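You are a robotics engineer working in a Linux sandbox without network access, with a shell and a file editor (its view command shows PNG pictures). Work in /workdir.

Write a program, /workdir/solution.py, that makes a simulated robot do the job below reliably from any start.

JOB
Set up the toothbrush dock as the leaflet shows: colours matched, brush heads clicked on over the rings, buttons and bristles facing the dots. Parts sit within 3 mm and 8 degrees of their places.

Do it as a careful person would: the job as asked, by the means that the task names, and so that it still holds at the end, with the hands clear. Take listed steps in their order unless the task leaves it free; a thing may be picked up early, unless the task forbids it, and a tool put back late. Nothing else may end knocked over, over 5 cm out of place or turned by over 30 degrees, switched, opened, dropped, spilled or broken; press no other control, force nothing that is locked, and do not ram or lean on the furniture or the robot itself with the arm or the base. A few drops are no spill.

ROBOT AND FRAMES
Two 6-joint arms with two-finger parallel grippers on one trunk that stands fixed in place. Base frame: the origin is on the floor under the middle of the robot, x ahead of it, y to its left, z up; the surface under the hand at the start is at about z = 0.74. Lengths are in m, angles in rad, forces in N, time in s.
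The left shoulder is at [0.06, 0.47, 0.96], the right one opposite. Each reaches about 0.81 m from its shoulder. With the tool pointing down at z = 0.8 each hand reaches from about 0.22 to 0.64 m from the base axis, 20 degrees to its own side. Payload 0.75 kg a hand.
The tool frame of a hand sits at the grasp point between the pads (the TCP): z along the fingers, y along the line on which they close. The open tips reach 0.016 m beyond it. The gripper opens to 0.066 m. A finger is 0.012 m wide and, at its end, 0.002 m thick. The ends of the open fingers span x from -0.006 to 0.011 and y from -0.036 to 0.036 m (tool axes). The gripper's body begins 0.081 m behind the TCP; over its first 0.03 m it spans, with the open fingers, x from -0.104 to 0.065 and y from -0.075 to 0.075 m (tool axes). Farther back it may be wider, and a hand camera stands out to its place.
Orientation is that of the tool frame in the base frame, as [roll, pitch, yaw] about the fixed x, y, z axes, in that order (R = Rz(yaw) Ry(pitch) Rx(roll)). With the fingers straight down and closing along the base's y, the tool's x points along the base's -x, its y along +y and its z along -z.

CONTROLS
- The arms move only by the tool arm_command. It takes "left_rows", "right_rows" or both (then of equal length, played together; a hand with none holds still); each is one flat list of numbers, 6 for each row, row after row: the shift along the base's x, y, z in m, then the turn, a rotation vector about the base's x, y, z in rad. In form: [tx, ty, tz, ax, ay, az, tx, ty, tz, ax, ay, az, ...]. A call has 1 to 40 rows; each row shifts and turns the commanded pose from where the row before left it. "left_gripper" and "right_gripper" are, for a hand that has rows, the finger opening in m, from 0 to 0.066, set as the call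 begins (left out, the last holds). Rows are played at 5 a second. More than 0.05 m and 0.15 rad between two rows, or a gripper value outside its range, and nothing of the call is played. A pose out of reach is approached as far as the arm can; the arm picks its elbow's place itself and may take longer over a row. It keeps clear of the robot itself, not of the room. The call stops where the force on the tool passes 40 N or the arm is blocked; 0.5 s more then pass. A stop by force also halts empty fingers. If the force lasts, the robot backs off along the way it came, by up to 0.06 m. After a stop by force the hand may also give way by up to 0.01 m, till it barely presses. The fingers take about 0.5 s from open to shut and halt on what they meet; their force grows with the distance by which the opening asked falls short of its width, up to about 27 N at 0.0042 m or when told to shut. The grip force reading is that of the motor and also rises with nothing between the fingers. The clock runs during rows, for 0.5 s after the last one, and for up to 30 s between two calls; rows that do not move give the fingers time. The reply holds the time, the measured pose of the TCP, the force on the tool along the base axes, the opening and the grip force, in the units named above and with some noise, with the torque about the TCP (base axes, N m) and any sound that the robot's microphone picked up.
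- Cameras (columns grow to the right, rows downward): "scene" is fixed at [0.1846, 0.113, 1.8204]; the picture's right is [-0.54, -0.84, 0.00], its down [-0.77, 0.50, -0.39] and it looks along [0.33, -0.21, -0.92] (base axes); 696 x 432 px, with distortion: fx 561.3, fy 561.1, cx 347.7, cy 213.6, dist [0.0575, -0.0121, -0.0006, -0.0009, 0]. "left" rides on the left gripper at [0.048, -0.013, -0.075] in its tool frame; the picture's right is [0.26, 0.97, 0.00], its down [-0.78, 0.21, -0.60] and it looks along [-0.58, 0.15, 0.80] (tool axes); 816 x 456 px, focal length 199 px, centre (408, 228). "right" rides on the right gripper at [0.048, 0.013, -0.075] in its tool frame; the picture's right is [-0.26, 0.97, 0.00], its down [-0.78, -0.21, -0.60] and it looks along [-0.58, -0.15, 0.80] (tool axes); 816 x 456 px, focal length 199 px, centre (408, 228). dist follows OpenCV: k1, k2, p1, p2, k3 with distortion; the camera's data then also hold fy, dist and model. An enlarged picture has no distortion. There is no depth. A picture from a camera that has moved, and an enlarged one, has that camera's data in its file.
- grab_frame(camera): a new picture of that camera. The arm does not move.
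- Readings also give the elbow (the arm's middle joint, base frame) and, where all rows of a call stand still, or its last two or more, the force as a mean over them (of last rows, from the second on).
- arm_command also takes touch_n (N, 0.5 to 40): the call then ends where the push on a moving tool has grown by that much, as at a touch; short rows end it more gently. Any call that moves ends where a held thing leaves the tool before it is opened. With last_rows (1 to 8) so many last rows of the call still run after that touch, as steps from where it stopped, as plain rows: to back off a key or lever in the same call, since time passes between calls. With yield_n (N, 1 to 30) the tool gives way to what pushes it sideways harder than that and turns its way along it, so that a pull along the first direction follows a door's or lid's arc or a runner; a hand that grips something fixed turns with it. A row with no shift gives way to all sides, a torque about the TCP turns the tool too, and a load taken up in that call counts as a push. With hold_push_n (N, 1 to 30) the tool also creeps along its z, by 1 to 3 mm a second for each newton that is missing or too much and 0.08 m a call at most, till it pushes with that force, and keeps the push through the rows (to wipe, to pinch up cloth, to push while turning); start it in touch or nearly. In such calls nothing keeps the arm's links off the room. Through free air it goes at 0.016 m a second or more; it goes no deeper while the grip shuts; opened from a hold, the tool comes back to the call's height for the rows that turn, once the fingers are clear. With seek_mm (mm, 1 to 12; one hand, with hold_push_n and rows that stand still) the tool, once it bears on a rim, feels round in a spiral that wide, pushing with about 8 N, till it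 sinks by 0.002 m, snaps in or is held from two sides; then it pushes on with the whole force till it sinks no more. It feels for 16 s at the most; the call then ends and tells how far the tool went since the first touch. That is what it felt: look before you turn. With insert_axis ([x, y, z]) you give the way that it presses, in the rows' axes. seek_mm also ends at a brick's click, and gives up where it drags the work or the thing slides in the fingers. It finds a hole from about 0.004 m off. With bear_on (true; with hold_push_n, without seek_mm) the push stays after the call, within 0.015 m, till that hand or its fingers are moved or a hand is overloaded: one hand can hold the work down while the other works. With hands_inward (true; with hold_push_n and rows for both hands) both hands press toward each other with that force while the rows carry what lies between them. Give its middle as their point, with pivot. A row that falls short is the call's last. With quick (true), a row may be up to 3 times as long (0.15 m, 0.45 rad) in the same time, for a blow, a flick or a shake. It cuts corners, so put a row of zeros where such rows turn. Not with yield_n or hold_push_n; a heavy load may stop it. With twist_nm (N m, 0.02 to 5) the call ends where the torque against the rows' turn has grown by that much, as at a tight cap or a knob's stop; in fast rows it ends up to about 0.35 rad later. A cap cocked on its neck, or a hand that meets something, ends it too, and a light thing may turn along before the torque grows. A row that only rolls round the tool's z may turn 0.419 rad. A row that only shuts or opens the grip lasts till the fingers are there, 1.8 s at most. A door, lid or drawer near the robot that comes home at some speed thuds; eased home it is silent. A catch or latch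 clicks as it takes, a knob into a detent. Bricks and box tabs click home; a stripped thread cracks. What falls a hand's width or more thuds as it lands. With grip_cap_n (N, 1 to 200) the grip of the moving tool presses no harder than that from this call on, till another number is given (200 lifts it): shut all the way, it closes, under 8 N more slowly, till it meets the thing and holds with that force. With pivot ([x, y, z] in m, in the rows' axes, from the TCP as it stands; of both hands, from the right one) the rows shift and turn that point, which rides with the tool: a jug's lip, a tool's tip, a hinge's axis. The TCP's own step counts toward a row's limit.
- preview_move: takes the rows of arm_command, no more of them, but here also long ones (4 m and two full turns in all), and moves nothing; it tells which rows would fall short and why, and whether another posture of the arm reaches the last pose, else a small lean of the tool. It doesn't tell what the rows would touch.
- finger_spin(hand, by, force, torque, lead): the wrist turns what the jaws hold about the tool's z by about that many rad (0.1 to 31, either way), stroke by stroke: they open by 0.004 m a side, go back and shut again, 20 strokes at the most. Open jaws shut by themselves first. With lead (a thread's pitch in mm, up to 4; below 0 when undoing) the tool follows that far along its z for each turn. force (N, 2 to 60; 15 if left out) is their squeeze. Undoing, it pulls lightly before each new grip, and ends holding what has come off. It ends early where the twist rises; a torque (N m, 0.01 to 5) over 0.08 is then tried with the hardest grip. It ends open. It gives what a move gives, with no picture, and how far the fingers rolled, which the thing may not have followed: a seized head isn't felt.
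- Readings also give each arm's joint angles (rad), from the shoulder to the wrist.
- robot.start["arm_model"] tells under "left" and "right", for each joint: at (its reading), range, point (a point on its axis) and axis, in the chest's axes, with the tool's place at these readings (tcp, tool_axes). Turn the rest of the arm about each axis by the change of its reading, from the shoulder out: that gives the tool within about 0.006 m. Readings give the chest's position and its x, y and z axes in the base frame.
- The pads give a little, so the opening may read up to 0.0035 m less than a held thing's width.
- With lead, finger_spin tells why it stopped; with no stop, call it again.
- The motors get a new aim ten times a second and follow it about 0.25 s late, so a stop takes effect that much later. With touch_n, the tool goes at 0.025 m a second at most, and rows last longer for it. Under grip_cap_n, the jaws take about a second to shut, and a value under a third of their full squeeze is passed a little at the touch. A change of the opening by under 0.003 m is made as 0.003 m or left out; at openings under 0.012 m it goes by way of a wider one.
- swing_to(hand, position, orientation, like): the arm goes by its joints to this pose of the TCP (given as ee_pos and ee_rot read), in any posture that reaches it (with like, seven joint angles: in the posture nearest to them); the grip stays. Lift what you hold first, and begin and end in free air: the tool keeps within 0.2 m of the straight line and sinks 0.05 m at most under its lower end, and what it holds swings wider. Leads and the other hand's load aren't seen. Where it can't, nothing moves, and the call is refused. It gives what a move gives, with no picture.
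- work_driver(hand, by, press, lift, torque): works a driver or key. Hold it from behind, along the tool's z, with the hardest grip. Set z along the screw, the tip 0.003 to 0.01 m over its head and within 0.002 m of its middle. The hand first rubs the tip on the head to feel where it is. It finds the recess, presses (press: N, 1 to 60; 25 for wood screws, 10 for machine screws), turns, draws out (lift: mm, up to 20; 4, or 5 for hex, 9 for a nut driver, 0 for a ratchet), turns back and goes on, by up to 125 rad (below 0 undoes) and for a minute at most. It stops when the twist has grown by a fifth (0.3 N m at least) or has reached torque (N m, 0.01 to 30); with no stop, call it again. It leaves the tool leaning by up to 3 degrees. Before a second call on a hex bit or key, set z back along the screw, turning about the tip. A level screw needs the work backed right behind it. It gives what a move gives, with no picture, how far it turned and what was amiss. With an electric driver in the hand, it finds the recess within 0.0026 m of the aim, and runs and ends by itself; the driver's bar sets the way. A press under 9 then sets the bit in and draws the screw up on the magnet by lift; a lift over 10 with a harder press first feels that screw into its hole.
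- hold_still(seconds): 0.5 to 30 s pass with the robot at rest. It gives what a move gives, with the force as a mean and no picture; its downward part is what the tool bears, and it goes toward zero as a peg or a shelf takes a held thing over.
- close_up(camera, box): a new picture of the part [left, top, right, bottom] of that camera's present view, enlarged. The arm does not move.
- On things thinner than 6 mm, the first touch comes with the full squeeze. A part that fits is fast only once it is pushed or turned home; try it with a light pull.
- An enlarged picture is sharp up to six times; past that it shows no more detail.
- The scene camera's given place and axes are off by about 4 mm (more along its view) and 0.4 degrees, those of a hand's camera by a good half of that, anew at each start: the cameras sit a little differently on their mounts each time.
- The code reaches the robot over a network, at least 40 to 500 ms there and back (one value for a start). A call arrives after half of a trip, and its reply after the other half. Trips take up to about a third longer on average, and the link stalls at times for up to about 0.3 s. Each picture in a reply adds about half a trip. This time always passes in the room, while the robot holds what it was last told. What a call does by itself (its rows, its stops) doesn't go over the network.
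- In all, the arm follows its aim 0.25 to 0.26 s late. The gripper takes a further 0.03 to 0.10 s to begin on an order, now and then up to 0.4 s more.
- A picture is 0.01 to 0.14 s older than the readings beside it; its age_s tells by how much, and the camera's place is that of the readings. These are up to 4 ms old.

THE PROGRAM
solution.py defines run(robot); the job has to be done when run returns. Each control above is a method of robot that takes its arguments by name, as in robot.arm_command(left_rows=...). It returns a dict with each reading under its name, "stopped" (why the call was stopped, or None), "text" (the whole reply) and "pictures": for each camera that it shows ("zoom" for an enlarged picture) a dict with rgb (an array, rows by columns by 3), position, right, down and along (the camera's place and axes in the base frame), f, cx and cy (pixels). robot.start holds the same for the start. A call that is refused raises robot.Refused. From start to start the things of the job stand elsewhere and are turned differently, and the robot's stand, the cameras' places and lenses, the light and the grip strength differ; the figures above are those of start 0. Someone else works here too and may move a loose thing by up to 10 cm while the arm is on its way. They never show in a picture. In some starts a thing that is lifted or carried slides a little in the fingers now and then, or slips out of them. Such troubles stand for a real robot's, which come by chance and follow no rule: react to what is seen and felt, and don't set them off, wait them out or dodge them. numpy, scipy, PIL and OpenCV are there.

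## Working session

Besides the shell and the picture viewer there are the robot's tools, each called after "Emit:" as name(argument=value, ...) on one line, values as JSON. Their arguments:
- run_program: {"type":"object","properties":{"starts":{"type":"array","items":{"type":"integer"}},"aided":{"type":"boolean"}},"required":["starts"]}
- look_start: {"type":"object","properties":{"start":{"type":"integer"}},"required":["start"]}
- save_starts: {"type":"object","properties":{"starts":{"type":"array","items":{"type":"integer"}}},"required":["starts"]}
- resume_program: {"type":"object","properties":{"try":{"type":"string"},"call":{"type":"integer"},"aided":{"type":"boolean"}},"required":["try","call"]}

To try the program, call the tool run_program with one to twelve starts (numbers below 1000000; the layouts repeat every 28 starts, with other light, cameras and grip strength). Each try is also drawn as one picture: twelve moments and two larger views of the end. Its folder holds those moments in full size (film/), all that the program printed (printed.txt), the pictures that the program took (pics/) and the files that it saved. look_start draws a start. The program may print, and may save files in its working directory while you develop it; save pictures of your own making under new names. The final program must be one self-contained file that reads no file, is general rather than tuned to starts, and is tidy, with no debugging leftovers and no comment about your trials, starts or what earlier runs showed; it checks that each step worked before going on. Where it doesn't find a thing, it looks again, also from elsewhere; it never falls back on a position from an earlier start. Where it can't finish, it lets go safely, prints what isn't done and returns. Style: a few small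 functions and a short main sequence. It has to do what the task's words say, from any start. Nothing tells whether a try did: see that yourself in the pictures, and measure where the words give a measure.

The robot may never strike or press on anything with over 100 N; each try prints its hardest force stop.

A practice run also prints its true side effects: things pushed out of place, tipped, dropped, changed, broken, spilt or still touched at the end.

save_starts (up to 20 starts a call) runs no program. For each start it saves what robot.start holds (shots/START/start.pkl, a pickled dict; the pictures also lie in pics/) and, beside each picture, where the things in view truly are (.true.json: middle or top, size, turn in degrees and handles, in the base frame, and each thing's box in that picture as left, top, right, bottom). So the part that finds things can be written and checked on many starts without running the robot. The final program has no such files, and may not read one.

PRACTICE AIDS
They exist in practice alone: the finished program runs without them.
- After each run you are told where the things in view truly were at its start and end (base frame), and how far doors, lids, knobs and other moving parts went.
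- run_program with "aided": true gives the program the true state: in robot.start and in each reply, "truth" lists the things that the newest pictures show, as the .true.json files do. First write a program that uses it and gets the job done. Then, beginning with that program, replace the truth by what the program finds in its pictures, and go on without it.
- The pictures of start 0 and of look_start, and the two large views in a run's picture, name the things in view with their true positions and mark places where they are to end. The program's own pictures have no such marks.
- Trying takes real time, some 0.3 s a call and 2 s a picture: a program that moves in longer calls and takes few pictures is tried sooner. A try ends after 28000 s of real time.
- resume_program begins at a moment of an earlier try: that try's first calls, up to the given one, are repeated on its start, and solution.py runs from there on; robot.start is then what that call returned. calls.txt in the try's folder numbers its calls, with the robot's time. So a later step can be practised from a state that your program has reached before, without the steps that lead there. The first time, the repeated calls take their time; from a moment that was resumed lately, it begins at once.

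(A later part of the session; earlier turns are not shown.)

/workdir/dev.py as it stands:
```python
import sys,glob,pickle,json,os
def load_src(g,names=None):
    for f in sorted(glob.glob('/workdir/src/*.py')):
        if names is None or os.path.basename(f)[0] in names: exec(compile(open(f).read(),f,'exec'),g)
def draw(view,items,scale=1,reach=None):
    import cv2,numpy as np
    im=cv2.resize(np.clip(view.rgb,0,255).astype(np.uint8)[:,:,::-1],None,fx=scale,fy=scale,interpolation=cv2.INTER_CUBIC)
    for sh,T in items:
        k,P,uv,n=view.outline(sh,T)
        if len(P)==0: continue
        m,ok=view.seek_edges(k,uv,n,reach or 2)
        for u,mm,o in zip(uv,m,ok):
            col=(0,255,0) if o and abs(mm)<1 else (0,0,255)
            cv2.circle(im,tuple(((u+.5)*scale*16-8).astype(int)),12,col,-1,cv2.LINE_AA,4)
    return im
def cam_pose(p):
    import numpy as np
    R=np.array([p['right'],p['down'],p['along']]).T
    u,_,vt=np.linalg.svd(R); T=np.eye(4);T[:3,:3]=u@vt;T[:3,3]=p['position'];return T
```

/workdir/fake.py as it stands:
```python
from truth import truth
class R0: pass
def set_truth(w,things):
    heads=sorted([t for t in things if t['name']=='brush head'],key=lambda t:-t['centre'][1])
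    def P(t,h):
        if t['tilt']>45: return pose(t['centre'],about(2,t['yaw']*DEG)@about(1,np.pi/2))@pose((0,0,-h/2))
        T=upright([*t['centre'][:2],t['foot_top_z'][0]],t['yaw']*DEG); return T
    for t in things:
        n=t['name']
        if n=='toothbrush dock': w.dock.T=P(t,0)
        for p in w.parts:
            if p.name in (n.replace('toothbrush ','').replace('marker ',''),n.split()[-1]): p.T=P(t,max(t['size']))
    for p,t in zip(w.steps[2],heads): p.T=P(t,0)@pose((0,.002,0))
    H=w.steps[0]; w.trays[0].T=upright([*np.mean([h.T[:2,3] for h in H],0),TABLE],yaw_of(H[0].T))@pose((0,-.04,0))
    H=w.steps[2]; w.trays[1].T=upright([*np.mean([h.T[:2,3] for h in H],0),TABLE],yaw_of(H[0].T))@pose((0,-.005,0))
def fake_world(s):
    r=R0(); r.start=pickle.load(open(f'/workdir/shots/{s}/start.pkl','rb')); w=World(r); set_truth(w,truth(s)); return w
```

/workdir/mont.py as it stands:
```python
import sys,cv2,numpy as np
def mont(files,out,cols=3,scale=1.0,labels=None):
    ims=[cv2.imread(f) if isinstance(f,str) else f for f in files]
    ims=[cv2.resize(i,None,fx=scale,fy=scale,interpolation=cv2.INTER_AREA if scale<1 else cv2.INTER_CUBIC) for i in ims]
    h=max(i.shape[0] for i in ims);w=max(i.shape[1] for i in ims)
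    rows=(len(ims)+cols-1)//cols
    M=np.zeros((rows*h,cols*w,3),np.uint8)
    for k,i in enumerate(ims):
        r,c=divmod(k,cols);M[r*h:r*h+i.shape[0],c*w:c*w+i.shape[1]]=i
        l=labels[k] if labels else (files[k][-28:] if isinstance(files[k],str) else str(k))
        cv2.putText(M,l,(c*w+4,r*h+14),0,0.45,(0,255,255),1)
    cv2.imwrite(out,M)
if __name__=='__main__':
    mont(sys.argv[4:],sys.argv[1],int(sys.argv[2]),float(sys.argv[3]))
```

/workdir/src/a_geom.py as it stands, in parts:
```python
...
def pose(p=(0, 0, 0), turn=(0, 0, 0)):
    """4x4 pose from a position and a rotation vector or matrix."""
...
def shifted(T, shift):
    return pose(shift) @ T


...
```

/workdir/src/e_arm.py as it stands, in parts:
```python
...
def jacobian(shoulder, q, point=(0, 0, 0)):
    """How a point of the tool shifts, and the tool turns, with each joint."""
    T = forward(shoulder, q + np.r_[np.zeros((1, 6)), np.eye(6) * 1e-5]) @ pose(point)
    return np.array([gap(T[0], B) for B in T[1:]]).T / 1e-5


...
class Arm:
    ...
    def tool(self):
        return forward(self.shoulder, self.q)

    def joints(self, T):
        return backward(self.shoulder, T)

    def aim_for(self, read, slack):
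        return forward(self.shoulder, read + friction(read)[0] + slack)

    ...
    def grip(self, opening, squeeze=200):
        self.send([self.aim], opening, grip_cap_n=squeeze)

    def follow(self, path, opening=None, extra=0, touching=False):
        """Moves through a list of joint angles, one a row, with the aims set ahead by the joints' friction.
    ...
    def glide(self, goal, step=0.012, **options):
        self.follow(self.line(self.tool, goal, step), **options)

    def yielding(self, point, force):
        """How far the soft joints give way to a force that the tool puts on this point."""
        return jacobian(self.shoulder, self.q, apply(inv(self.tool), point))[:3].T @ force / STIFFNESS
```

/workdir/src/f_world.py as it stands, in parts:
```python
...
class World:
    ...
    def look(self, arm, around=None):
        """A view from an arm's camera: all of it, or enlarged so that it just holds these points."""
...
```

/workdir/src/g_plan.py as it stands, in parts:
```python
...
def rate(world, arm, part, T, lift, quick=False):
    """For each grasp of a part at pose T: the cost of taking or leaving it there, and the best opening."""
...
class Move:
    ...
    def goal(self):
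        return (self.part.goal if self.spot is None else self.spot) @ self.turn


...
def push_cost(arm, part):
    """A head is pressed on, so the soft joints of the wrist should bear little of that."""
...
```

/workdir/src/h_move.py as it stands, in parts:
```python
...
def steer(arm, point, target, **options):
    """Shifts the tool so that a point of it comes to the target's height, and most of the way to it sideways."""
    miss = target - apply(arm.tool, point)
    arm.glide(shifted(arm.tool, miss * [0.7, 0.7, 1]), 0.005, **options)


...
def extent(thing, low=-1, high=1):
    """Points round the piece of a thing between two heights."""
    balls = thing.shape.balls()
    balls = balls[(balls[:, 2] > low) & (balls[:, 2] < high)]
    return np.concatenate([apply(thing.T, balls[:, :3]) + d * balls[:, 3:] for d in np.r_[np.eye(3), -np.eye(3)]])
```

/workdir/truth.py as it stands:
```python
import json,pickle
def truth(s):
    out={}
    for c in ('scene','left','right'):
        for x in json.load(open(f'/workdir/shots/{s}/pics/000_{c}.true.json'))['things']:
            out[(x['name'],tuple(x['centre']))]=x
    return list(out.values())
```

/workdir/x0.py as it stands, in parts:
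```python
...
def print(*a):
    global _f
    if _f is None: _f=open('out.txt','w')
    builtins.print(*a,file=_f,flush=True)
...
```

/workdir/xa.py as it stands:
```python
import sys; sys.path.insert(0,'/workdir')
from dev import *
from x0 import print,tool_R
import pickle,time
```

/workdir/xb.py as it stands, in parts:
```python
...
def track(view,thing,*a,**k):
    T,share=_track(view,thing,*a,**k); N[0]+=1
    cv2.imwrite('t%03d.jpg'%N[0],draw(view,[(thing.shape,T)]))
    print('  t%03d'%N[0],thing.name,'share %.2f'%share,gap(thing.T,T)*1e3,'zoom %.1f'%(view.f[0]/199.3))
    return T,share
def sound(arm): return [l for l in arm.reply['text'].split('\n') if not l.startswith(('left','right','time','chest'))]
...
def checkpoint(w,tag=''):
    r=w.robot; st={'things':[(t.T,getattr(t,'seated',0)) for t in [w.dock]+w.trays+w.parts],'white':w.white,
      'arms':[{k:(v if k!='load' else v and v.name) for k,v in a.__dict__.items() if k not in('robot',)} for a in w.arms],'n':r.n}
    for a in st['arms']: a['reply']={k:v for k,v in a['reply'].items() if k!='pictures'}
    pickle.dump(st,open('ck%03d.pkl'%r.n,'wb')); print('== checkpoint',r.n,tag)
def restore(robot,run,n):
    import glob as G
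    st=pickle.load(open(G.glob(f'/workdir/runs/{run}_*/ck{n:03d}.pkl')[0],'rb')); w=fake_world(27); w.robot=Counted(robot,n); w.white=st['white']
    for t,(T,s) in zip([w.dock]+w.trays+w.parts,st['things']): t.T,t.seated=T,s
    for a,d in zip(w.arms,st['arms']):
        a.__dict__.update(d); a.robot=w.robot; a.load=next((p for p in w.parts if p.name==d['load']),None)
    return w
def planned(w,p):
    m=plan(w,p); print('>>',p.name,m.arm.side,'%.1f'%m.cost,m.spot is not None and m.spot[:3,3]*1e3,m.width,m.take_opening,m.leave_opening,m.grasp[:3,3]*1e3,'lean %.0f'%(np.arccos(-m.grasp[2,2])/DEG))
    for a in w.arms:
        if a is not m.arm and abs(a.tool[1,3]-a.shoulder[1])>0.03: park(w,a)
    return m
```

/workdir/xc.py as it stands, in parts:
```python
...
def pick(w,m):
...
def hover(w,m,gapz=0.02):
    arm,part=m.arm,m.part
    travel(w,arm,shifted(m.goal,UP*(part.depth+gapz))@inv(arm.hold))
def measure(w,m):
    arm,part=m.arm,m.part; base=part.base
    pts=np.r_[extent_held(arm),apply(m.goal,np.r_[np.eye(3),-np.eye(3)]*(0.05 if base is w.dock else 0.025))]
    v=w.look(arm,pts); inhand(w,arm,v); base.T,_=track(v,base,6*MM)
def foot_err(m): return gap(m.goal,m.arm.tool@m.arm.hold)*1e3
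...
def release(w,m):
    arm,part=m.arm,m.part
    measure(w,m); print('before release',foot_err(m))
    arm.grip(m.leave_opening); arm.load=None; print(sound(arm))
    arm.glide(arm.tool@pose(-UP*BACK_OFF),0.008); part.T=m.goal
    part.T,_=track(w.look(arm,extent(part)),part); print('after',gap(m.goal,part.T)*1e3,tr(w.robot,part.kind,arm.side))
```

```bash
cd /workdir && grep -v "^  t0" runs/019_start27/out.txt | grep -v "^  t1" | awk '/pink ring/{f=1} f' | cut -c1-170 | head -120
```

```text
>> pink ring right 2.3 False 0.0175 0.037500000000000006 0.037500000000000006 [-0.8 -2.9 18.4] lean 30
pick err [-2.3 -1.5 -0.6 10.4  0.3  9.3]
pick err [ 0.7 -1.3  0.1  9.9 -2.4 11.1]
pick err [ 0.8 -0.6 -0.1 12.7 -1.5  6.2]
width 0.0158 []
lifted 0.0158 [3.0, 0.0, -3.4] []
hold vs plan [ 0.1 -0.  -0.8  0.3 -4.1 -7.9]
err [ 0.2 -0.5 33.  -3.8  0.6  4.5]
err [-0.3 -0.6 29.2 -2.3  5.8 -3.4]
err [  0.4  -0.9  28.8  -3.8   2.6 -15.5]
h 27 err [ -0.7  -0.7  26.7  -5.4   3.6 -16.5] [-0.2, -0.6, 1.6] []
h 24 err [ -0.8  -0.4  22.9  -8.1   6.7 -15.9] [-0.9, -1.5, 0.9] []
h 20 err [  0.    0.3  20.9  -7.5   4.1 -15.8] [-0.9, -0.7, 1.5] []
h 15 err [  0.8   0.9  16.8  -6.9   1.6 -15.5] [0.1, 0.4, 1.6] []
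h 10 err [  1.6   1.5  11.8  -2.7  -1.2 -15.1] [2.1, 0.7, 1.8] []
h 5 err [  2.5   2.6   8.7   2.   -6.6 -14.7] [1.5, 1.8, 6.6] []
h 0 err [  4.8   4.8   8.5  22.1 -23.4 -20. ] [3.5, 3.5, 11.9] []
before release [  3.5   1.7   8.2  12.2 -14.4 -30.8]
[]
after [-1.2 -2.3  1.8  0.7 -0.1 -0.8] [('teal marker ring', [0.492, 0.013, 0.891], -14.0, 0), ('pink marker ring', [0.46, -0.017, 0.895], -19.0, 25), ('blue marker ring',
== checkpoint 168 pink ring
>> blue ring right 2.4 False 0.0175 0.037500000000000006 0.037500000000000006 [ 2.9  0.8 18.4] lean 30
pick err [ 0.5 -0.5  0.5  0.5 -0.4  0.8]
width 0.0164 []
lifted 0.0164 [4.6, 3.7, -3.2] []
hold vs plan [ -1.   -0.   -0.3   5.6 -20.3  -3.4]
err [ 0.6 -0.2 35.1 -4.3 -4.3  3.3]
err [ 0.9 -0.4 29.2 -1.6 -2.2 -3.4]
err [ 1.4 -0.9 28.8 -3.8 -3.  -2.7]
h 27 err [-0.  -0.5 27.6 -4.4 -2.4 -3.5] [1.2, 1.7, 2.0] []
h 24 err [-0.2  0.2 23.8 -5.7 -3.4 -0.3] [0.5, 1.1, 2.6] []
h 20 err [-0.5  0.2 20.4 -5.7 -3.3  2. ] [0.4, 1.4, 2.2] []
h 15 err [-0.5  0.7 15.6 -5.  -2.6  3.8] [0.1, 0.3, 2.5] []
h 10 err [-0.1  0.1 10.5 -5.6 -2.9  7.6] [0.9, 0.6, 3.0] []
h 5 err [ 0.1  0.9  5.6 -5.5 -2.9  7.9] [0.5, 1.1, 3.3] []
h 0 err [-0.1  0.7  0.8 -4.8 -2.2  8.6] [1.2, 1.0, 1.4] []
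h -2 err [ 0.3  1.2  0.8 -2.9 -4.5  8.7] [1.1, 0.6, 4.5] []
before release [ 0.5  0.1  0.  17.7 -6.1 19.2]
[]
after [-0.9 -0.6  0.6  1.9 -0.4  0.2] [('teal marker ring', [0.492, 0.013, 0.891], -14.0, 0), ('pink marker ring', [0.46, -0.017, 0.895], -19.0, 25), ('blue marker ring',
== checkpoint 195 blue ring
>> yellow ring right 2.6 False 0.0175 0.037500000000000006 0.037500000000000006 [-0.2 -0.2 18. ] lean 15
pick err [-0.7  0.8  0.7 -1.9 -6.3 -4.1]
pick err [-1.   0.7  0.2  0.6 -5.  -5.6]
pick err [-0.6  0.4  0.2 -0.5 -5.9 -6.9]
width 0.0161 []
lifted 0.0161 [1.0, -0.7, -3.6] []
hold vs plan [ 0.  -0.1 -1.   6.6 -4.5  2.4]
err [-0.1 -1.  32.9 -1.9  2.1  2.8]
err [-0.6 -0.8 31.8 -2.5  1.1 -0.1]
err [-0.9 -0.5 31.5 -3.9 -2.   4.8]
h 27 err [ 0.7 -0.7 27.4 -8.8 -4.7  5. ] [0.5, 0.9, 2.7] []
h 24 err [-0.6  0.9 24.6 -9.9 -6.6  3.1] [1.3, 1.8, 1.2] []
h 20 err [-0.5  0.9 19.8 -8.8 -4.8  7.4] [0.6, 1.3, 2.5] []
h 15 err [-0.1  1.  15.2 -8.2 -3.9  9.7] [0.8, 1.4, 1.1] []
h 10 err [ 0.1  0.8  9.3 -7.2 -5.8 11.6] [0.8, 1.6, 2.3] []
h 5 err [-0.5 -0.2  4.1 -7.7 -2.9 14.5] [0.2, 0.0, 1.2] []
h 0 err [-0.3 -0.1  0.4 -6.1 -3.9 18.2] [0.8, 1.8, 4.0] []
h -2 err [ 1.   0.   0.2 -4.4 -9.9 20.5] [1.2, 3.3, 11.9] []
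before release [-0.2 -0.2 -0.2 -0.4 -4.3 11.7]
[]
after [-1.3 -0.   0.6  1.7  2.6 -1.6] [('teal marker ring', [0.492, 0.013, 0.891], -14.0, 0), ('pink marker ring', [0.46, -0.017, 0.895], -19.0, 25), ('blue marker ring',
== checkpoint 224 yellow ring
>> teal head right 11.4 [ 410. -210.  740.] 0.014 0.034 0.034 [-1.4 -0.4 21.5] lean 30
pick err [  0.8  -1.3  -1.5   0.5  -0.4 -65.1]
pick err [  1.2   0.2   0.3   2.7  -4.5 -65.1]
pick err [  0.5   0.8   1.7   3.5  -8.  -64.1]
width 0.0118 []
lifted 0.0118 [4.0, 2.2, -2.9] []
hold vs plan [-1.3 -0.3 -0.6 57.5  7.1 99.2]
== checkpoint 236 
== checkpoint 238 
```

```bash
cd /workdir && tail -18 runs/019_start27/out.txt | cut -c1-170; ls runs/019_start27/t*.jpg | tail -4; python3 mont.py v/a.png 2 1 $(ls runs/019_start27/t*.jpg | tail -4)
```

```text
before release [-0.2 -0.2 -0.2 -0.4 -4.3 11.7]
[]
  t088 yellow ring share 0.48 [-1.3 -0.   0.6  1.7  2.6 -1.6] zoom 6.0
after [-1.3 -0.   0.6  1.7  2.6 -1.6] [('teal marker ring', [0.492, 0.013, 0.891], -14.0, 0), ('pink marker ring', [0.46, -0.017, 0.895], -19.0, 25), ('blue marker ring',
== checkpoint 224 yellow ring
>> teal head right 11.4 [ 410. -210.  740.] 0.014 0.034 0.034 [-1.4 -0.4 21.5] lean 30
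  t089 teal head share 0.91 [-2.  -2.2 -2.5 -5.   3.7 -3.5] zoom 3.3
  t090 teal head share 0.80 [  0.2   0.    0.5 -12.6   1.6  47.7] zoom 2.6
  t091 teal head share 0.78 [ -0.   -1.3  -1.2   0.6  -5.4 -70.1] zoom 2.2
pick err [  0.8  -1.3  -1.5   0.5  -0.4 -65.1]
pick err [  1.2   0.2   0.3   2.7  -4.5 -65.1]
pick err [  0.5   0.8   1.7   3.5  -8.  -64.1]
width 0.0118 []
lifted 0.0118 [4.0, 2.2, -2.9] []
  t092 teal head share 0.93 [  1.4   0.    1.5   8.3   8.1 -43.8] zoom 2.2
hold vs plan [-1.3 -0.3 -0.6 57.5  7.1 99.2]
== checkpoint 236 
== checkpoint 238 
runs/019_start27/t089.jpg
runs/019_start27/t090.jpg
runs/019_start27/t091.jpg
runs/019_start27/t092.jpg
```

View /workdir/v/a.png

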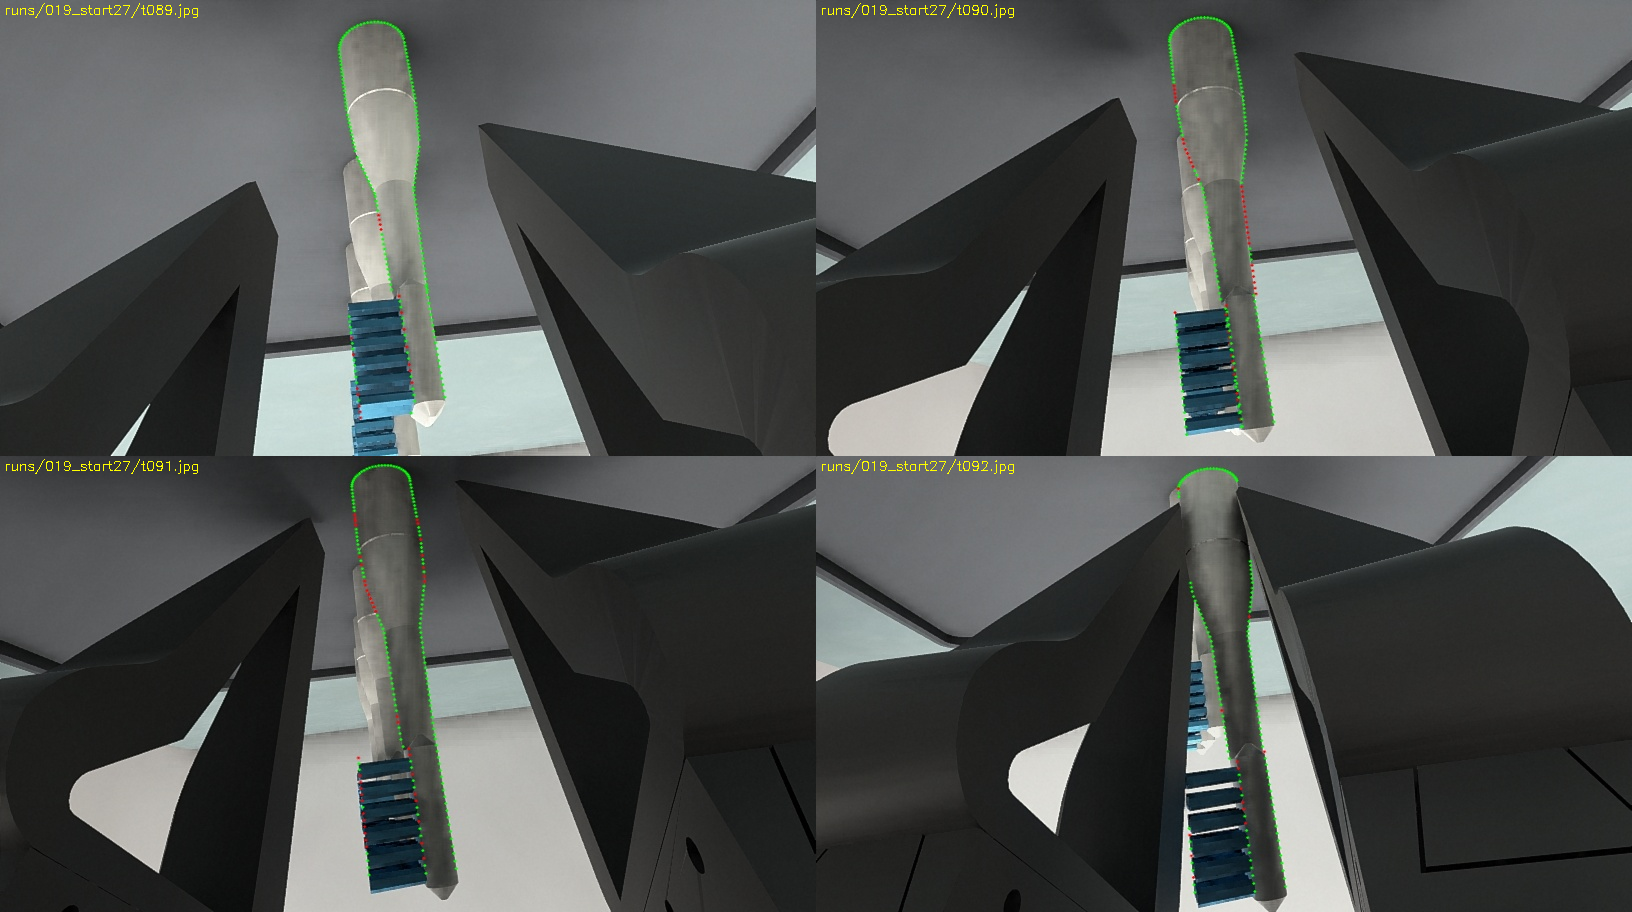

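```bash
cd /workdir && cat > t_h.py <<'E'
exec(open('/workdir/xa.py').read()); load_src(globals(),'abcdefgh'); exec(open('/workdir/fake.py').read())
from builtins import print
np.set_printoptions(precision=1,suppress=True,linewidth=170)
w=fake_world(27)
for st in w.steps[:2]:
    for p in st: p.T=p.goal
H=w.steps[2]; T0=[h.T for h in H]
for hi in (0,3):
  for k in range(4):
    for h,T in zip(H,T0): h.T=T
    part=H[hi]; H[hi].T,H[k].T=T0[k],T0[hi]
    arm=w.arms[1]
    a,_=rate(w,arm,part,part.T,LIFT); b,_=rate(w,arm,part,shifted(part.goal,UP*4*MM),part.depth+HOVER); c=push_cost(arm,part)
    s=a+b+c; i=np.unravel_index(s.argmin(),s.shape); print(part.name,k,'%.1f = %.1f %.1f %.1f'%(s[i],a[i],b[i],c[i]),LEANS[i[1]]/DEG,TURNS[i[2]]/DEG, 'best take %.1f leave %.1f'%(a.min(),(b+c).min()))
part=H[0]; a,_=rate(w,arm,part,T0[0],LIFT); b,_=rate(w,arm,part,shifted(part.goal,UP*4*MM),part.depth+HOVER); c=push_cost(arm,part)
print(np.minimum(b[0],99).astype(int)); print(np.minimum(c[0],99).astype(int))
E
python3 t_h.py
```

```text
teal head 0 1000.8 = 0.4 1000.1 0.2 14.999999999999998 14.999999999999998 best take 0.1 leave 2.0
teal head 1 1002.0 = 1.7 1000.1 0.2 14.999999999999998 14.999999999999998 best take 1.7 leave 2.0
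teal head 2 1002.2 = 1.7 1000.1 0.3 14.999999999999998 165.0 best take 1.7 leave 2.0
teal head 3 2.2 = 0.2 1.2 0.7 29.999999999999996 180.0 best take 0.1 leave 2.0
yellow head 0 5.1 = 1.0 3.3 0.8 14.999999999999998 315.0 best take 0.1 leave 1.4
yellow head 1 6.1 = 4.7 1.2 0.2 14.999999999999998 180.0 best take 1.7 leave 1.4
yellow head 2 3.3 = 1.7 1.2 0.3 14.999999999999998 165.0 best take 1.7 leave 1.4
yellow head 3 1.7 = 0.2 1.2 0.4 14.999999999999998 210.0 best take 0.1 leave 1.4
[[99 99 99 99 99 99 99 99 99 99 99 99 99 99 99 99 99 99 99 99 99 99 99 99]
 [99 99 99 99 99 99 99 99 99 99 99 99 99 99 99 99 99 99 99 99 99 99 99 99]
 [99 99 99 99 99 99 99 99 99 99 99 99 99 99 99 99 99 99 99 99 99 99 99 99]
 [99 99 99 99 99 99 99 99 99 99  2  1  1  1  1  4 99 99 99 99 99 99 99 99]
 [99 99 99 99 99 99 99 99 99  3  1  1  1  1  1  1  5 99 99 99 99 99 99 99]
 [99 99 99 99 99 99 99 99 99  2  2  1  2  2  2  2  2 99 99 99 99 99 99 99]
 [99 99 99 99 99 99 99 99 99  2  2  6 99  7  3  2  3 99 99 99 99 99 99 99]
 [99 99 99 99 99 99 99 99 99  7 99 99 99 99 99  7  4 99 99 99 99 99 99 99]]
[[ 0  0  0  1  1  2  2  1  1  1  0  0  0  0  0  0  1  1  2  2  1  1  1  0]
 [ 0  0  0  0  0  0  0  0  0  0  0  0  0  0  0  0  0  0  0  0  0  0  0  0]
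 [ 0  0  0  0  0  1  1  1  1  0  0  0  0  0  0  0  0  1  1  1  0  0  0  0]
 [ 0  0  1  1  2  3  4  4  4  3  2  1  0  0  1  2  3  4  4  4  3  2  1  1]
 [ 1  1  1  3  4  5  7  7  7  6  4  2  1  1  2  4  6  7  7  6  5  4  2  1]
 [ 1  1  2  4  6  8  9 10 10  8  5  3  1  2  3  6  9 10 10  9  7  5  3  2]
 [ 2  2  3  5  8 10 13 14 14 11  7  4  2  2  5  8 12 14 14 12  9  7  4  3]
 [ 2  2  4  6  9 12 15 17 16 12  8  4  2  3  5  9 14 17 16 14 11  8  5  3]]
```

```bash
cd /workdir && cat > solution.py <<'E'
exec(open('/workdir/xa.py').read()); load_src(globals(),'abcdefgh'); exec(open('/workdir/xb.py').read()); exec(open('/workdir/xc.py').read())
def run(robot):
    w=restore(robot,'019',224); L,R=w.arms; H=w.steps[2]
    H[0].T,H[3].T=H[3].T,H[0].T
    m=planned(w,H[0]); pick(w,m); hover(w,m); arm,part=m.arm,m.part
    foot=lambda:arm.hold[:3,3]
    measure(w,m); arm.glide(shifted(m.goal,UP*(part.depth+0.012))@inv(arm.hold),0.006); print('err',foot_err(m))
    steer(arm,foot(),m.goal[:3,3]+UP*(part.depth+0.006)); print('err',foot_err(m))
    measure(w,m); print('err',foot_err(m)); checkpoint(w,'head over shaft')
    for h in np.arange(18,-3,-2)*MM:
        steer(arm,foot(),m.goal[:3,3]+UP*h,touching=h<part.depth); print('h %.0f err'%(h*1e3),foot_err(m),arm.reply[arm.side+'_wrist_force'],sound(arm))
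        if foot_err(m)[2]>h*1e3+3.5: break
    measure(w,m); print('err',foot_err(m)); checkpoint(w,'head on shaft')
    q=arm.q
    for F in (4,8,12,16,20,24,28):
        arm.follow([q,q],extra=arm.yielding(m.goal[:3,3],-UP*F),touching=True); print('F',F,foot_err(m),arm.reply[arm.side+'_wrist_force'],sound(arm),(arm.q-q)*1e3)
        measure(w,m); print('   seen',foot_err(m))
    arm.follow([q,q],touching=True)
    release(w,m)
E
```

```text
(no output)
```

Emit:
resume_program(try="019_start27", call=224, aided=true)

```text
start 27: the program ran to its end; ended at 375 s after 43 calls; force stops 0; side effects: none; picture: runs/020_start27/film.png
truly, at the start (base frame, m): toothbrush dock middle [0.424, -0.041, 0.761], turned -137.0 degrees; teal toothbrush handle middle [0.429, 0.311, 0.82], turned -78.0 degrees; teal marker ring middle [0.556, -0.453, 0.749], turned -153.0 degrees; pink toothbrush handle middle [0.52, 0.217, 0.82], turned -78.0 degrees; pink marker ring middle [0.416, -0.5, 0.744], turned 35.0 degrees; blue toothbrush handle middle [0.451, 0.203, 0.82], turned -78.0 degrees; blue marker ring middle [0.48, -0.237, 0.744], turned 98.0 degrees; yellow toothbrush handle middle [0.498, 0.325, 0.82], turned -78.0 degrees; yellow marker ring middle [0.434, -0.336, 0.749], turned 130.0 degrees; rinse beaker middle [0.634, -0.192, 0.781], turned 41.0 degrees; sand timer middle [0.427, 0.254, 0.785], turned 30.0 degrees; brush head middle [0.468, -0.299, 0.785], turned -90.0 degrees; brush head middle [0.468, -0.343, 0.785], turned -90.0 degrees; brush head middle [0.468, -0.387, 0.785], turned -90.0 degrees; brush head middle [0.468, -0.431, 0.785], turned -90.0 degrees; brush head tray middle [0.465, -0.365, 0.749], turned -90.0 degrees
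truly, at the end (base frame, m): toothbrush dock middle [0.424, -0.041, 0.761], turned -137.0 degrees; teal toothbrush handle middle [0.491, 0.013, 0.837], turned -137.0 degrees; teal marker ring middle [0.491, 0.012, 0.891], turned -14.0 degrees; pink toothbrush handle middle [0.459, -0.017, 0.837], turned -138.0 degrees; pink marker ring middle [0.46, -0.017, 0.895], turned -19.0 degrees; blue toothbrush handle middle [0.427, -0.047, 0.837], turned -138.0 degrees; blue marker ring middle [0.427, -0.047, 0.891], turned -152.0 degrees; yellow toothbrush handle middle [0.394, -0.077, 0.837], turned -138.0 degrees; yellow marker ring middle [0.395, -0.077, 0.891], turned 105.0 degrees; rinse beaker middle [0.634, -0.192, 0.781], turned 41.0 degrees; sand timer middle [0.427, 0.254, 0.785], turned 30.0 degrees; brush head middle [0.469, -0.299, 0.785], turned -89.0 degrees; brush head middle [0.47, -0.343, 0.785], turned -89.0 degrees; brush head middle [0.47, -0.387, 0.785], turned -90.0 degrees; brush head middle [0.489, 0.013, 0.939], turned -139.0 degrees; toothbrush leaflet middle [0.792, -0.113, 0.873], turned -92.0 degrees
```

```bash
cd /workdir && cut -c1-200 runs/020_start27/out.txt; python3 mont.py v/a.png 2 1 runs/020_start27/t008.jpg runs/020_start27/t010.jpg $(ls runs/020_start27/t*.jpg | tail -2)
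```

```text
>> teal head right 2.1 False 0.014 0.034 0.034 [ 1.4  0.4 21.5] lean 30
  t001 teal head share 0.81 [-0.4 -1.3 -2.6 -2.3 -6.4 79.6] zoom 3.4
  t002 teal head share 0.78 [  -0.6    2.3   -1.5    6.1    3.5 -127.1] zoom 2.6
  t003 teal head share 0.81 [ 0.6 -0.4  0.5 -4.9  0.3 32.8] zoom 2.2
pick err [-1.2 -0.1  0.2 -3.2  3.6 26.7]
pick err [ 0.   0.5  0.2 -0.4  5.7 29. ]
width 0.0118 []
lifted 0.0118 [3.1, -0.5, -3.5] []
  t004 teal head share 0.78 [  1.1  -1.5   2.2  42.9  -3.  -92.8] zoom 2.2
hold vs plan [  0.3  -0.4  -2.5  36.6 -40.1  50.4]
  t005 teal head share 0.94 [  0.2   0.3  -0.3 -12.   10.5 -32.3] zoom 1.4
  t006 teal handle share 0.79 [ -0.6  -0.1   0.4   3.   -0.4 -16.6] zoom 1.4
err [-1.3  0.5 26.6 -1.1 -0.8 -5.5]
err [-0.8 -0.3 20.4  0.2 -2.4 -2.3]
  t007 teal head share 0.92 [ -0.   -0.1  -0.  -10.7   7.8 -16.3] zoom 1.6
  t008 teal handle share 0.81 [-0.1 -0.  -0.  -1.4 -0.3 24.5] zoom 1.6
err [  0.4  -0.7  19.5  -9.5   5.3 -43.1]
== checkpoint 239 head over shaft
h 18 err [ -0.1  -0.1  19.4  -8.2   3.  -45. ] [1.9, 1.8, 2.9] []
h 16 err [  0.6   0.4  16.9  -6.5   2.1 -44.8] [1.2, 2.2, 1.3] []
h 14 err [ -0.9   0.   12.2  -6.    6.8 -46. ] [5.5, 6.7, -0.1] []
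h 12 err [  0.3   0.6  11.8   1.    5.  -42.6] [-3.7, -4.1, 0.7] []
h 10 err [  0.    1.   11.1   4.    6.3 -43. ] [7.5, 7.6, 2.8] []
h 8 err [  0.1   1.   11.1   7.1   5.6 -40.3] [6.7, 8.6, 2.1] []
h 6 err [  0.6   0.8  10.7  16.7   4.3 -37.7] [6.3, 8.3, 3.8] []
  t009 teal head share 0.91 [ -0.1  -0.1   0.   -8.1   6.5 -10.6] zoom 1.6
  t010 teal handle share 0.75 [-0.   0.3  1.4  6.3  7.8 30.4] zoom 1.6
err [  0.8   1.    9.1   2.7   3.8 -78.1]
== checkpoint 247 head on shaft
F 4 [ -1.4   0.2   8.6  -1.1   2.1 -69.1] [0.7, 1.5, 2.7] [] [ 1.6 -7.8 15.3  0.8 -4.5 -9.6]
  t011 teal head share 0.91 [-0.1 -0.1  0.  -3.4  2.6 -4.3] zoom 1.7
  t012 teal handle share 0.70 [-1.3 -0.2 -0.3  6.3  3.   3.5] zoom 1.7
   seen [  0.7   1.    8.4 -10.3   1.1 -77.3]
F 8 [  0.8  -0.4   3.9 -25.4   4.7 -78.8] [-5.1, -4.9, 5.8] [] [ 0.9  5.4  2.8 -9.3  6.9 -4.7]
  t013 teal head share 0.93 [-0.1 -0.1  0.  -5.8  4.3 -4.5] zoom 1.7
  t014 teal handle share 0.63 [  0.3  -0.3   0.2   8.9   8.2 -14.2] zoom 1.7
   seen [  0.6   0.8   3.6 -40.9   1.1 -68.8]
F 12 [ -2.3  -1.3   3.6 -48.5   5.6 -68.9] [6.0, 7.0, 7.5] [] [  0.7  -0.5  11.7 -12.2  12.5  -3.4]
  t015 teal head share 0.94 [-0.  -0.   0.  -0.9  0.6 -2.2] zoom 1.8
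  t016 teal handle share 0.68 [-1.7 -1.3 -1.6  8.8 -2.2  1.1] zoom 1.8
   seen [  0.7   0.8   4.6 -57.7   9.3 -71.6]
F 16 [ -0.3   0.4   5.2 -67.5   1.7 -69.5] [2.4, 3.3, 7.1] [] [  3.3  -0.7  10.6 -24.6  16.   -1.5]
  t017 teal head share 0.93 [-0.   0.  -0.   2.8 -0.4 -0.6] zoom 1.7
  t018 teal handle share 0.65 [  0.2   0.2  -0.3   3.7   0.7 -10.8] zoom 1.7
   seen [  0.6   0.4   5.  -68.4  -0.5 -60.1]
F 20 [ -1.8  -0.6   5.3 -75.5   2.9 -58.2] [5.3, 8.6, 10.4] [] [  4.3  -3.8  14.6 -28.8  21.2  -0.1]
  t019 teal head share 0.93 [ 0.1  0.2  0.1 13.7 -8.  -8.3] zoom 1.7
  t020 teal handle share 0.66 [-0.7 -0.3  0.   6.4  0.2 -7.6] zoom 1.7
   seen [  0.3   0.4   4.9 -68.1  -3.4 -58.1]
F 24 [ -1.2  -1.1   5.  -79.7  -6.9 -55.8] [5.3, 9.7, 14.0] [] [  5.1  -4.4  14.  -38.7  29.3  -0.4]
  t021 teal head share 0.92 [ 0.1  0.2  0.1 19.3 -7.4 -9.6] zoom 1.7
  t022 teal handle share 0.57 [  0.   -0.4  -0.4   3.1   0.4 -10.1] zoom 1.7
   seen [  0.2   0.    5.1 -62.2 -13.6 -55.1]
F 28 [ -2.6  -1.5   4.3 -68.8  -8.6 -52.6] [3.3, 7.3, 14.8] [] [  4.7  -7.2  21.  -37.3  32.8  -3.8]
  t023 teal head share 0.97 [  0.2   0.4   0.2  34.2 -18.1 -13.8] zoom 1.7
  t024 teal handle share 0.59 [-0.7 -0.3  1.7  4.   0.  -1.4] zoom 1.7
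   seen [ -0.5  -0.3   2.5 -38.2 -25.6 -66.3]
  t025 teal head share 0.93 [  0.   -0.1  -0.1 -24.1   8.1   7.1] zoom 1.6
  t026 teal handle share 0.26 [  2.8   3.3  -6.9 -15.   -1.2  43.2] zoom 1.6
before release [   3.1    3.4   12.7    5.1  -13.8 -115.6]
[]
  t027 teal head share 0.44 [ -2.    3.    3.9 -10.9 -22.4 -84.3] zoom 3.5
after [ -2.    3.    3.9 -10.9 -22.4 -84.3] [('brush head', [0.469, -0.299, 0.785], -89.0, 0), ('brush head', [0.47, -0.343, 0.785], -89.0, 0), ('brush head', [0.47, -0.387, 0.785], -90.0, 0), ('brush
```

View /workdir/v/a.png

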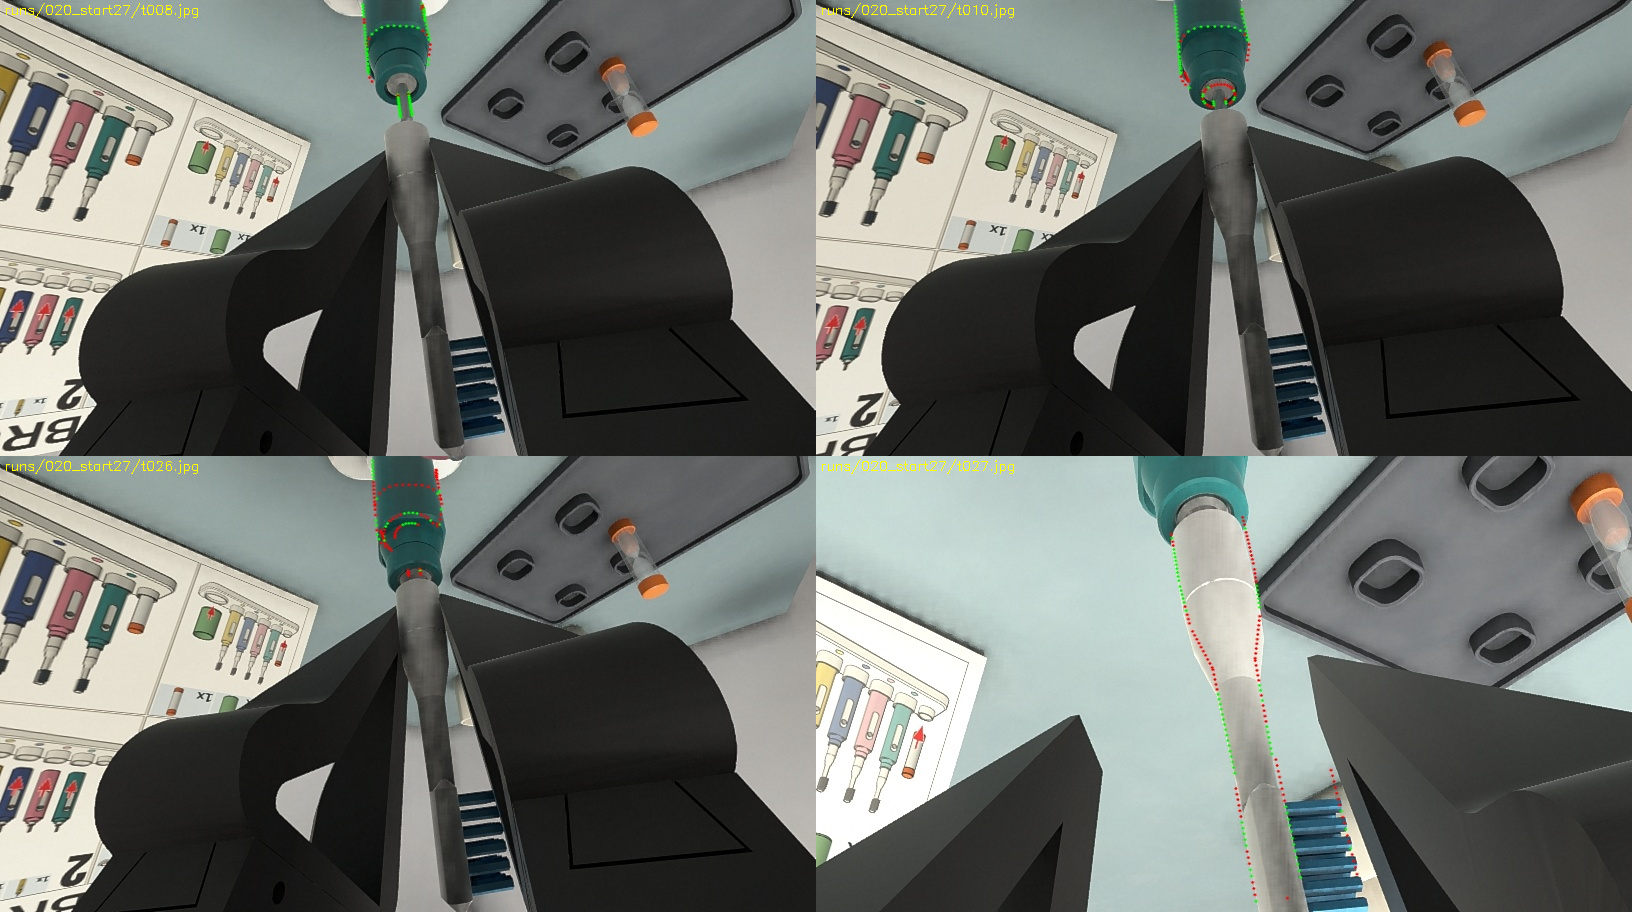

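```bash
cd /workdir && head -3 runs/020_start27/calls.txt; tail -2 runs/020_start27/calls.txt; cat >> xb.py <<'E'
LOG=[]
_send=Arm.send
def send(self,aims,*a,**k):
    try: _send(self,aims,*a,**k)
    finally:
        r=self.reply; LOG.append((self.side,self.joints(aims[-1]),self.read.copy(),np.r_[r[self.side+'_wrist_force'],r[self.side+'_wrist_torque']],self.shoulder,self.offset.copy())); pickle.dump(LOG,open('log.pkl','wb'))
Arm.send=send
E
cat > solution.py <<'E'
exec(open('/workdir/xa.py').read()); load_src(globals(),'abcdefgh'); exec(open('/workdir/xb.py').read()); exec(open('/workdir/xc.py').read())
def run(robot):
    w=restore(robot,'020',247); L,R=w.arms; H=w.steps[2]; arm=R; part=H[0]
    class m: pass
    m.arm,m.part,m.goal,m.leave_opening=arm,part,part.goal,0.034
    q=arm.joints(shifted(m.goal,UP*0.003)@inv(arm.hold)); I=np.zeros(6)
    for F in (0,3,6,9,12,15,18,21,24,27,30,33,36,39,42):
        ff=arm.yielding(m.goal[:3,3],-UP*F)
        aim=arm.aim_for(q-arm.offset,ff+I); arm.send([aim,aim,aim,aim])
        print('F',F,foot_err(m),arm.reply[arm.side+'_wrist_force'],arm.reply[arm.side+'_wrist_torque'],sound(arm),'dq',(arm.q-q)*1e3,'ff',ff*1e3,'I',I*1e3)
        e=gap(arm.tool@arm.hold,m.goal); e[2]=0
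        I=I+0.6*np.linalg.solve(jacobian(arm.shoulder,arm.q,arm.hold[:3,3]),e)
        if 'click' in arm.reply['text']: break
    arm.follow([arm.q]*2,touching=True)
    arm.grip(m.leave_opening); arm.load=None; print(sound(arm))
    arm.glide(arm.tool@pose(-UP*BACK_OFF),0.008); part.T=m.goal
    part.T,_=track(w.look(arm,extent(part)),part)
E
```

```text
1 0.2 s close_up
2 0.6 s close_up
3 7.0 s arm_command
266 374.2 s close_up
267 374.7 s grab_frame
```

Emit:
resume_program(try="020_start27", call=247, aided=true)

```text
start 27: the program crashed; ended at 378 s after 14 calls; force stops 1, the hardest at 40 N; side effects: tb ring teal is still touched; tb head4 is still touched; picture: runs/021_start27/film.png
truly, at the start (base frame, m): toothbrush dock middle [0.424, -0.041, 0.761], turned -137.0 degrees; teal toothbrush handle middle [0.429, 0.311, 0.82], turned -78.0 degrees; teal marker ring middle [0.556, -0.453, 0.749], turned -153.0 degrees; pink toothbrush handle middle [0.52, 0.217, 0.82], turned -78.0 degrees; pink marker ring middle [0.416, -0.5, 0.744], turned 35.0 degrees; blue toothbrush handle middle [0.451, 0.203, 0.82], turned -78.0 degrees; blue marker ring middle [0.48, -0.237, 0.744], turned 98.0 degrees; yellow toothbrush handle middle [0.498, 0.325, 0.82], turned -78.0 degrees; yellow marker ring middle [0.434, -0.336, 0.749], turned 130.0 degrees; rinse beaker middle [0.634, -0.192, 0.781], turned 41.0 degrees; sand timer middle [0.427, 0.254, 0.785], turned 30.0 degrees; brush head middle [0.468, -0.299, 0.785], turned -90.0 degrees; brush head middle [0.468, -0.343, 0.785], turned -90.0 degrees; brush head middle [0.468, -0.387, 0.785], turned -90.0 degrees; brush head middle [0.468, -0.431, 0.785], turned -90.0 degrees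; brush head tray middle [0.465, -0.365, 0.749], turned -90.0 degrees
truly, at the end (base frame, m): toothbrush dock middle [0.424, -0.041, 0.761], turned -137.0 degrees; teal toothbrush handle middle [0.492, 0.011, 0.837], turned -138.0 degrees; teal marker ring middle [0.493, 0.01, 0.891], turned -14.0 degrees; pink toothbrush handle middle [0.459, -0.017, 0.837], turned -138.0 degrees; pink marker ring middle [0.46, -0.017, 0.895], turned -19.0 degrees; yellow toothbrush handle middle [0.394, -0.077, 0.837], turned -138.0 degrees; rinse beaker middle [0.634, -0.192, 0.781], turned 41.0 degrees; sand timer middle [0.427, 0.254, 0.785], turned 30.0 degrees; brush head middle [0.469, -0.299, 0.785], turned -89.0 degrees; brush head middle [0.47, -0.343, 0.785], turned -89.0 degrees; brush head middle [0.47, -0.387, 0.785], turned -90.0 degrees; brush head middle [0.491, 0.011, 0.936], turned -135.0 degrees; handle tray middle [0.435, 0.256, 0.748], turned -78.0 degrees; toothbrush leaflet middle [0.792, -0.113, 0.873], turned -92.0 degrees; brush head tray middle [0.467, -0.365, 0.749], turned -89.0 degrees; blue pyjama top middle [0.643, 0.579, 0.776], its own corners (two of the hem, then the upper outer ends) [[0.564, 0.575, 0.745], [0.636, 0.583, 0.745], [0.692, 0.481, 0.745], [0.588, 0.656, 0.745]], the middle of its top edge [0.727, 0.556, 0.749], 20% lying open
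Traceback (most recent call last):
  File "solution.py", line 9, in run
    aim=arm.aim_for(q-arm.offset,ff+I); arm.send([aim,aim,aim,aim])
                                        ~~~~~~~~^^^^^^^^^^^^^^^^^^^
  File "<string>", line 50, in send
  File "/workdir/src/e_arm.py", line 120, in send
    raise Retry(self.reply["stopped"])
<run_path>.Retry: stopped in row 1 (right hand): the force on the tool passed its limit at 40 N (the readings are from after the stop); the commanded pose is now the measured one
```

```bash
cd /workdir && cut -c1-230 runs/021_start27/out.txt
```

```text
F 0 [ 0.9  0.8 11.  15.2 -9.9  2.8] [-2.5, -3.3, -0.9] [0.03, -0.1, 0.0] [] dq [ -1.9 -14.4   6.    8.   -7.9  -8.5] ff [0. 0. 0. 0. 0. 0.] I [0. 0. 0. 0. 0. 0.]
F 3 [ 0.1 -2.2  9.7 -3.8 -5.2  7.7] [-4.6, -3.4, 0.3] [0.11, -0.11, -0.03] [] dq [ -2.1 -10.8  -2.8  -3.4  14.3  -7.2] ff [  0.    7.3   5.2 -10.9   7.3  -0. ] I [  1.2   5.9 -14.6  -7.   18.1   9. ]
F 6 [  0.4  -3.7   8.7 -12.9  -1.1  -1.7] [-4.7, -3.3, 3.6] [0.1, -0.06, -0.03] [] dq [ -1.5  -7.6  -8.9 -14.1  23.9   7.9] ff [  0.   14.6  10.3 -21.9  14.5  -0.2] I [  2.4  10.2 -22.2  -6.6  20.8  16.3]
F 9 [ -0.5  -3.8   4.2 -23.5   2.3   2.2] [-5.6, -4.2, 4.8] [0.1, 0.02, 0.0] [] dq [  0.6   1.1 -13.3 -19.4  29.7   7.8] ff [  0.   21.9  15.5 -32.4  21.7  -0.6] I [  3.3  12.8 -24.8   0.4  16.1  14.2]
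F 12 [ -0.1  -2.9   2.1 -20.2  -2.3  -1.1] [-3.3, -3.5, 8.9] [0.19, -0.11, -0.01] [] dq [  2.1   0.9  -4.3 -20.8  14.5   9.8] ff [  0.   29.3  20.6 -41.7  28.5  -0.4] I [  2.9  11.6 -18.4  11.6   0.2  10.3]
F 15 [ -1.1  -1.2   1.5 -11.9  -1.3   7.8] [-1.0, 1.0, 13.5] [0.22, -0.09, -0.05] [] dq [ 1.8  0.8  0.1 -7.7  7.5 -4.1] ff [  0.   36.6  25.7 -50.7  35.8  -0.5] I [  1.6  11.2 -14.5  24.2 -10.1   4.2]
F 18 [ -0.8  -2.4   1.1 -17.8  -4.2   5.7] [1.2, 1.9, 17.7] [0.15, -0.02, -0.03] [] dq [  2.5  -0.6   2.6 -16.    7.6   0.3] ff [  0.   43.9  30.9 -61.2  42.9   0.7] I [  0.5  11.3 -12.5  29.2 -17.    6. ]
F 21 [ -1.2  -3.1  -1.3 -19.7  -1.3   6.9] [1.8, 4.5, 16.6] [0.03, 0.0, -0.01] ['heard: snap'] dq [  1.6   0.3   8.3 -13.8   5.   -2.9] ff [  0.   51.2  36.  -70.4  50.3   0.2] I [ -1.   12.3 -11.6  39.2 -24.7   5. ]
F 24 [ -0.5  -3.4  -2.6 -20.7   1.   -1.2] [-0.5, 1.2, 20.9] [0.07, 0.03, 0.02] [] dq [  1.4   3.1   6.9 -17.1   4.3   6.4] ff [  0.   58.5  41.2 -81.7  57.4   0.3] I [ -2.   13.6 -10.8  48.5 -34.8   4.9]
F 27 [ -0.7  -3.1  -4.2 -19.6  -1.3   5. ] [6.4, 6.6, 27.0] [-0.07, 0.19, 0.04] [] dq [  1.3   3.6  12.  -13.6  -2.2  -2.9] ff [  0.   65.8  46.3 -92.3  64.4  -0.7] I [ -2.9  13.8  -7.5  60.1 -46.7  -1.3]
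F 30 [ -0.1  -2.5  -4.6 -16.8  -4.6   3.1] [2.9, 4.4, 29.4] [-0.03, 0.11, 0.03] [] dq [  1.8   3.4  14.6 -14.2  -9.4  -1.8] ff [   0.    73.2   51.4 -102.6   71.5   -0.3] I [ -3.7  14.4  -5.2  70.  -57.3  -2.8]
F 33 [ -0.3  -2.3  -4.7 -15.1  -3.5   2.2] [1.0, 1.9, 30.5] [0.08, -0.03, 0.01] [] dq [  1.7   3.4  15.4 -12.4 -10.6  -1.3] ff [   0.    80.5   56.5 -111.9   78.8   -0.7] I [ -4.8  15.2  -4.1  80.4 -64.   -5. ]
F 36 [ -0.3  -1.9  -4.9 -10.7  -3.5   8.4] [5.5, 8.7, 38.8] [-0.18, 0.22, 0.05] [] dq [  0.    2.9  18.3  -4.  -14.3 -12.6] ff [   0.    87.8   61.7 -122.2   85.9   -0.4] I [ -5.8  16.1  -3.3  89.7 -70.3  -7.7]
```

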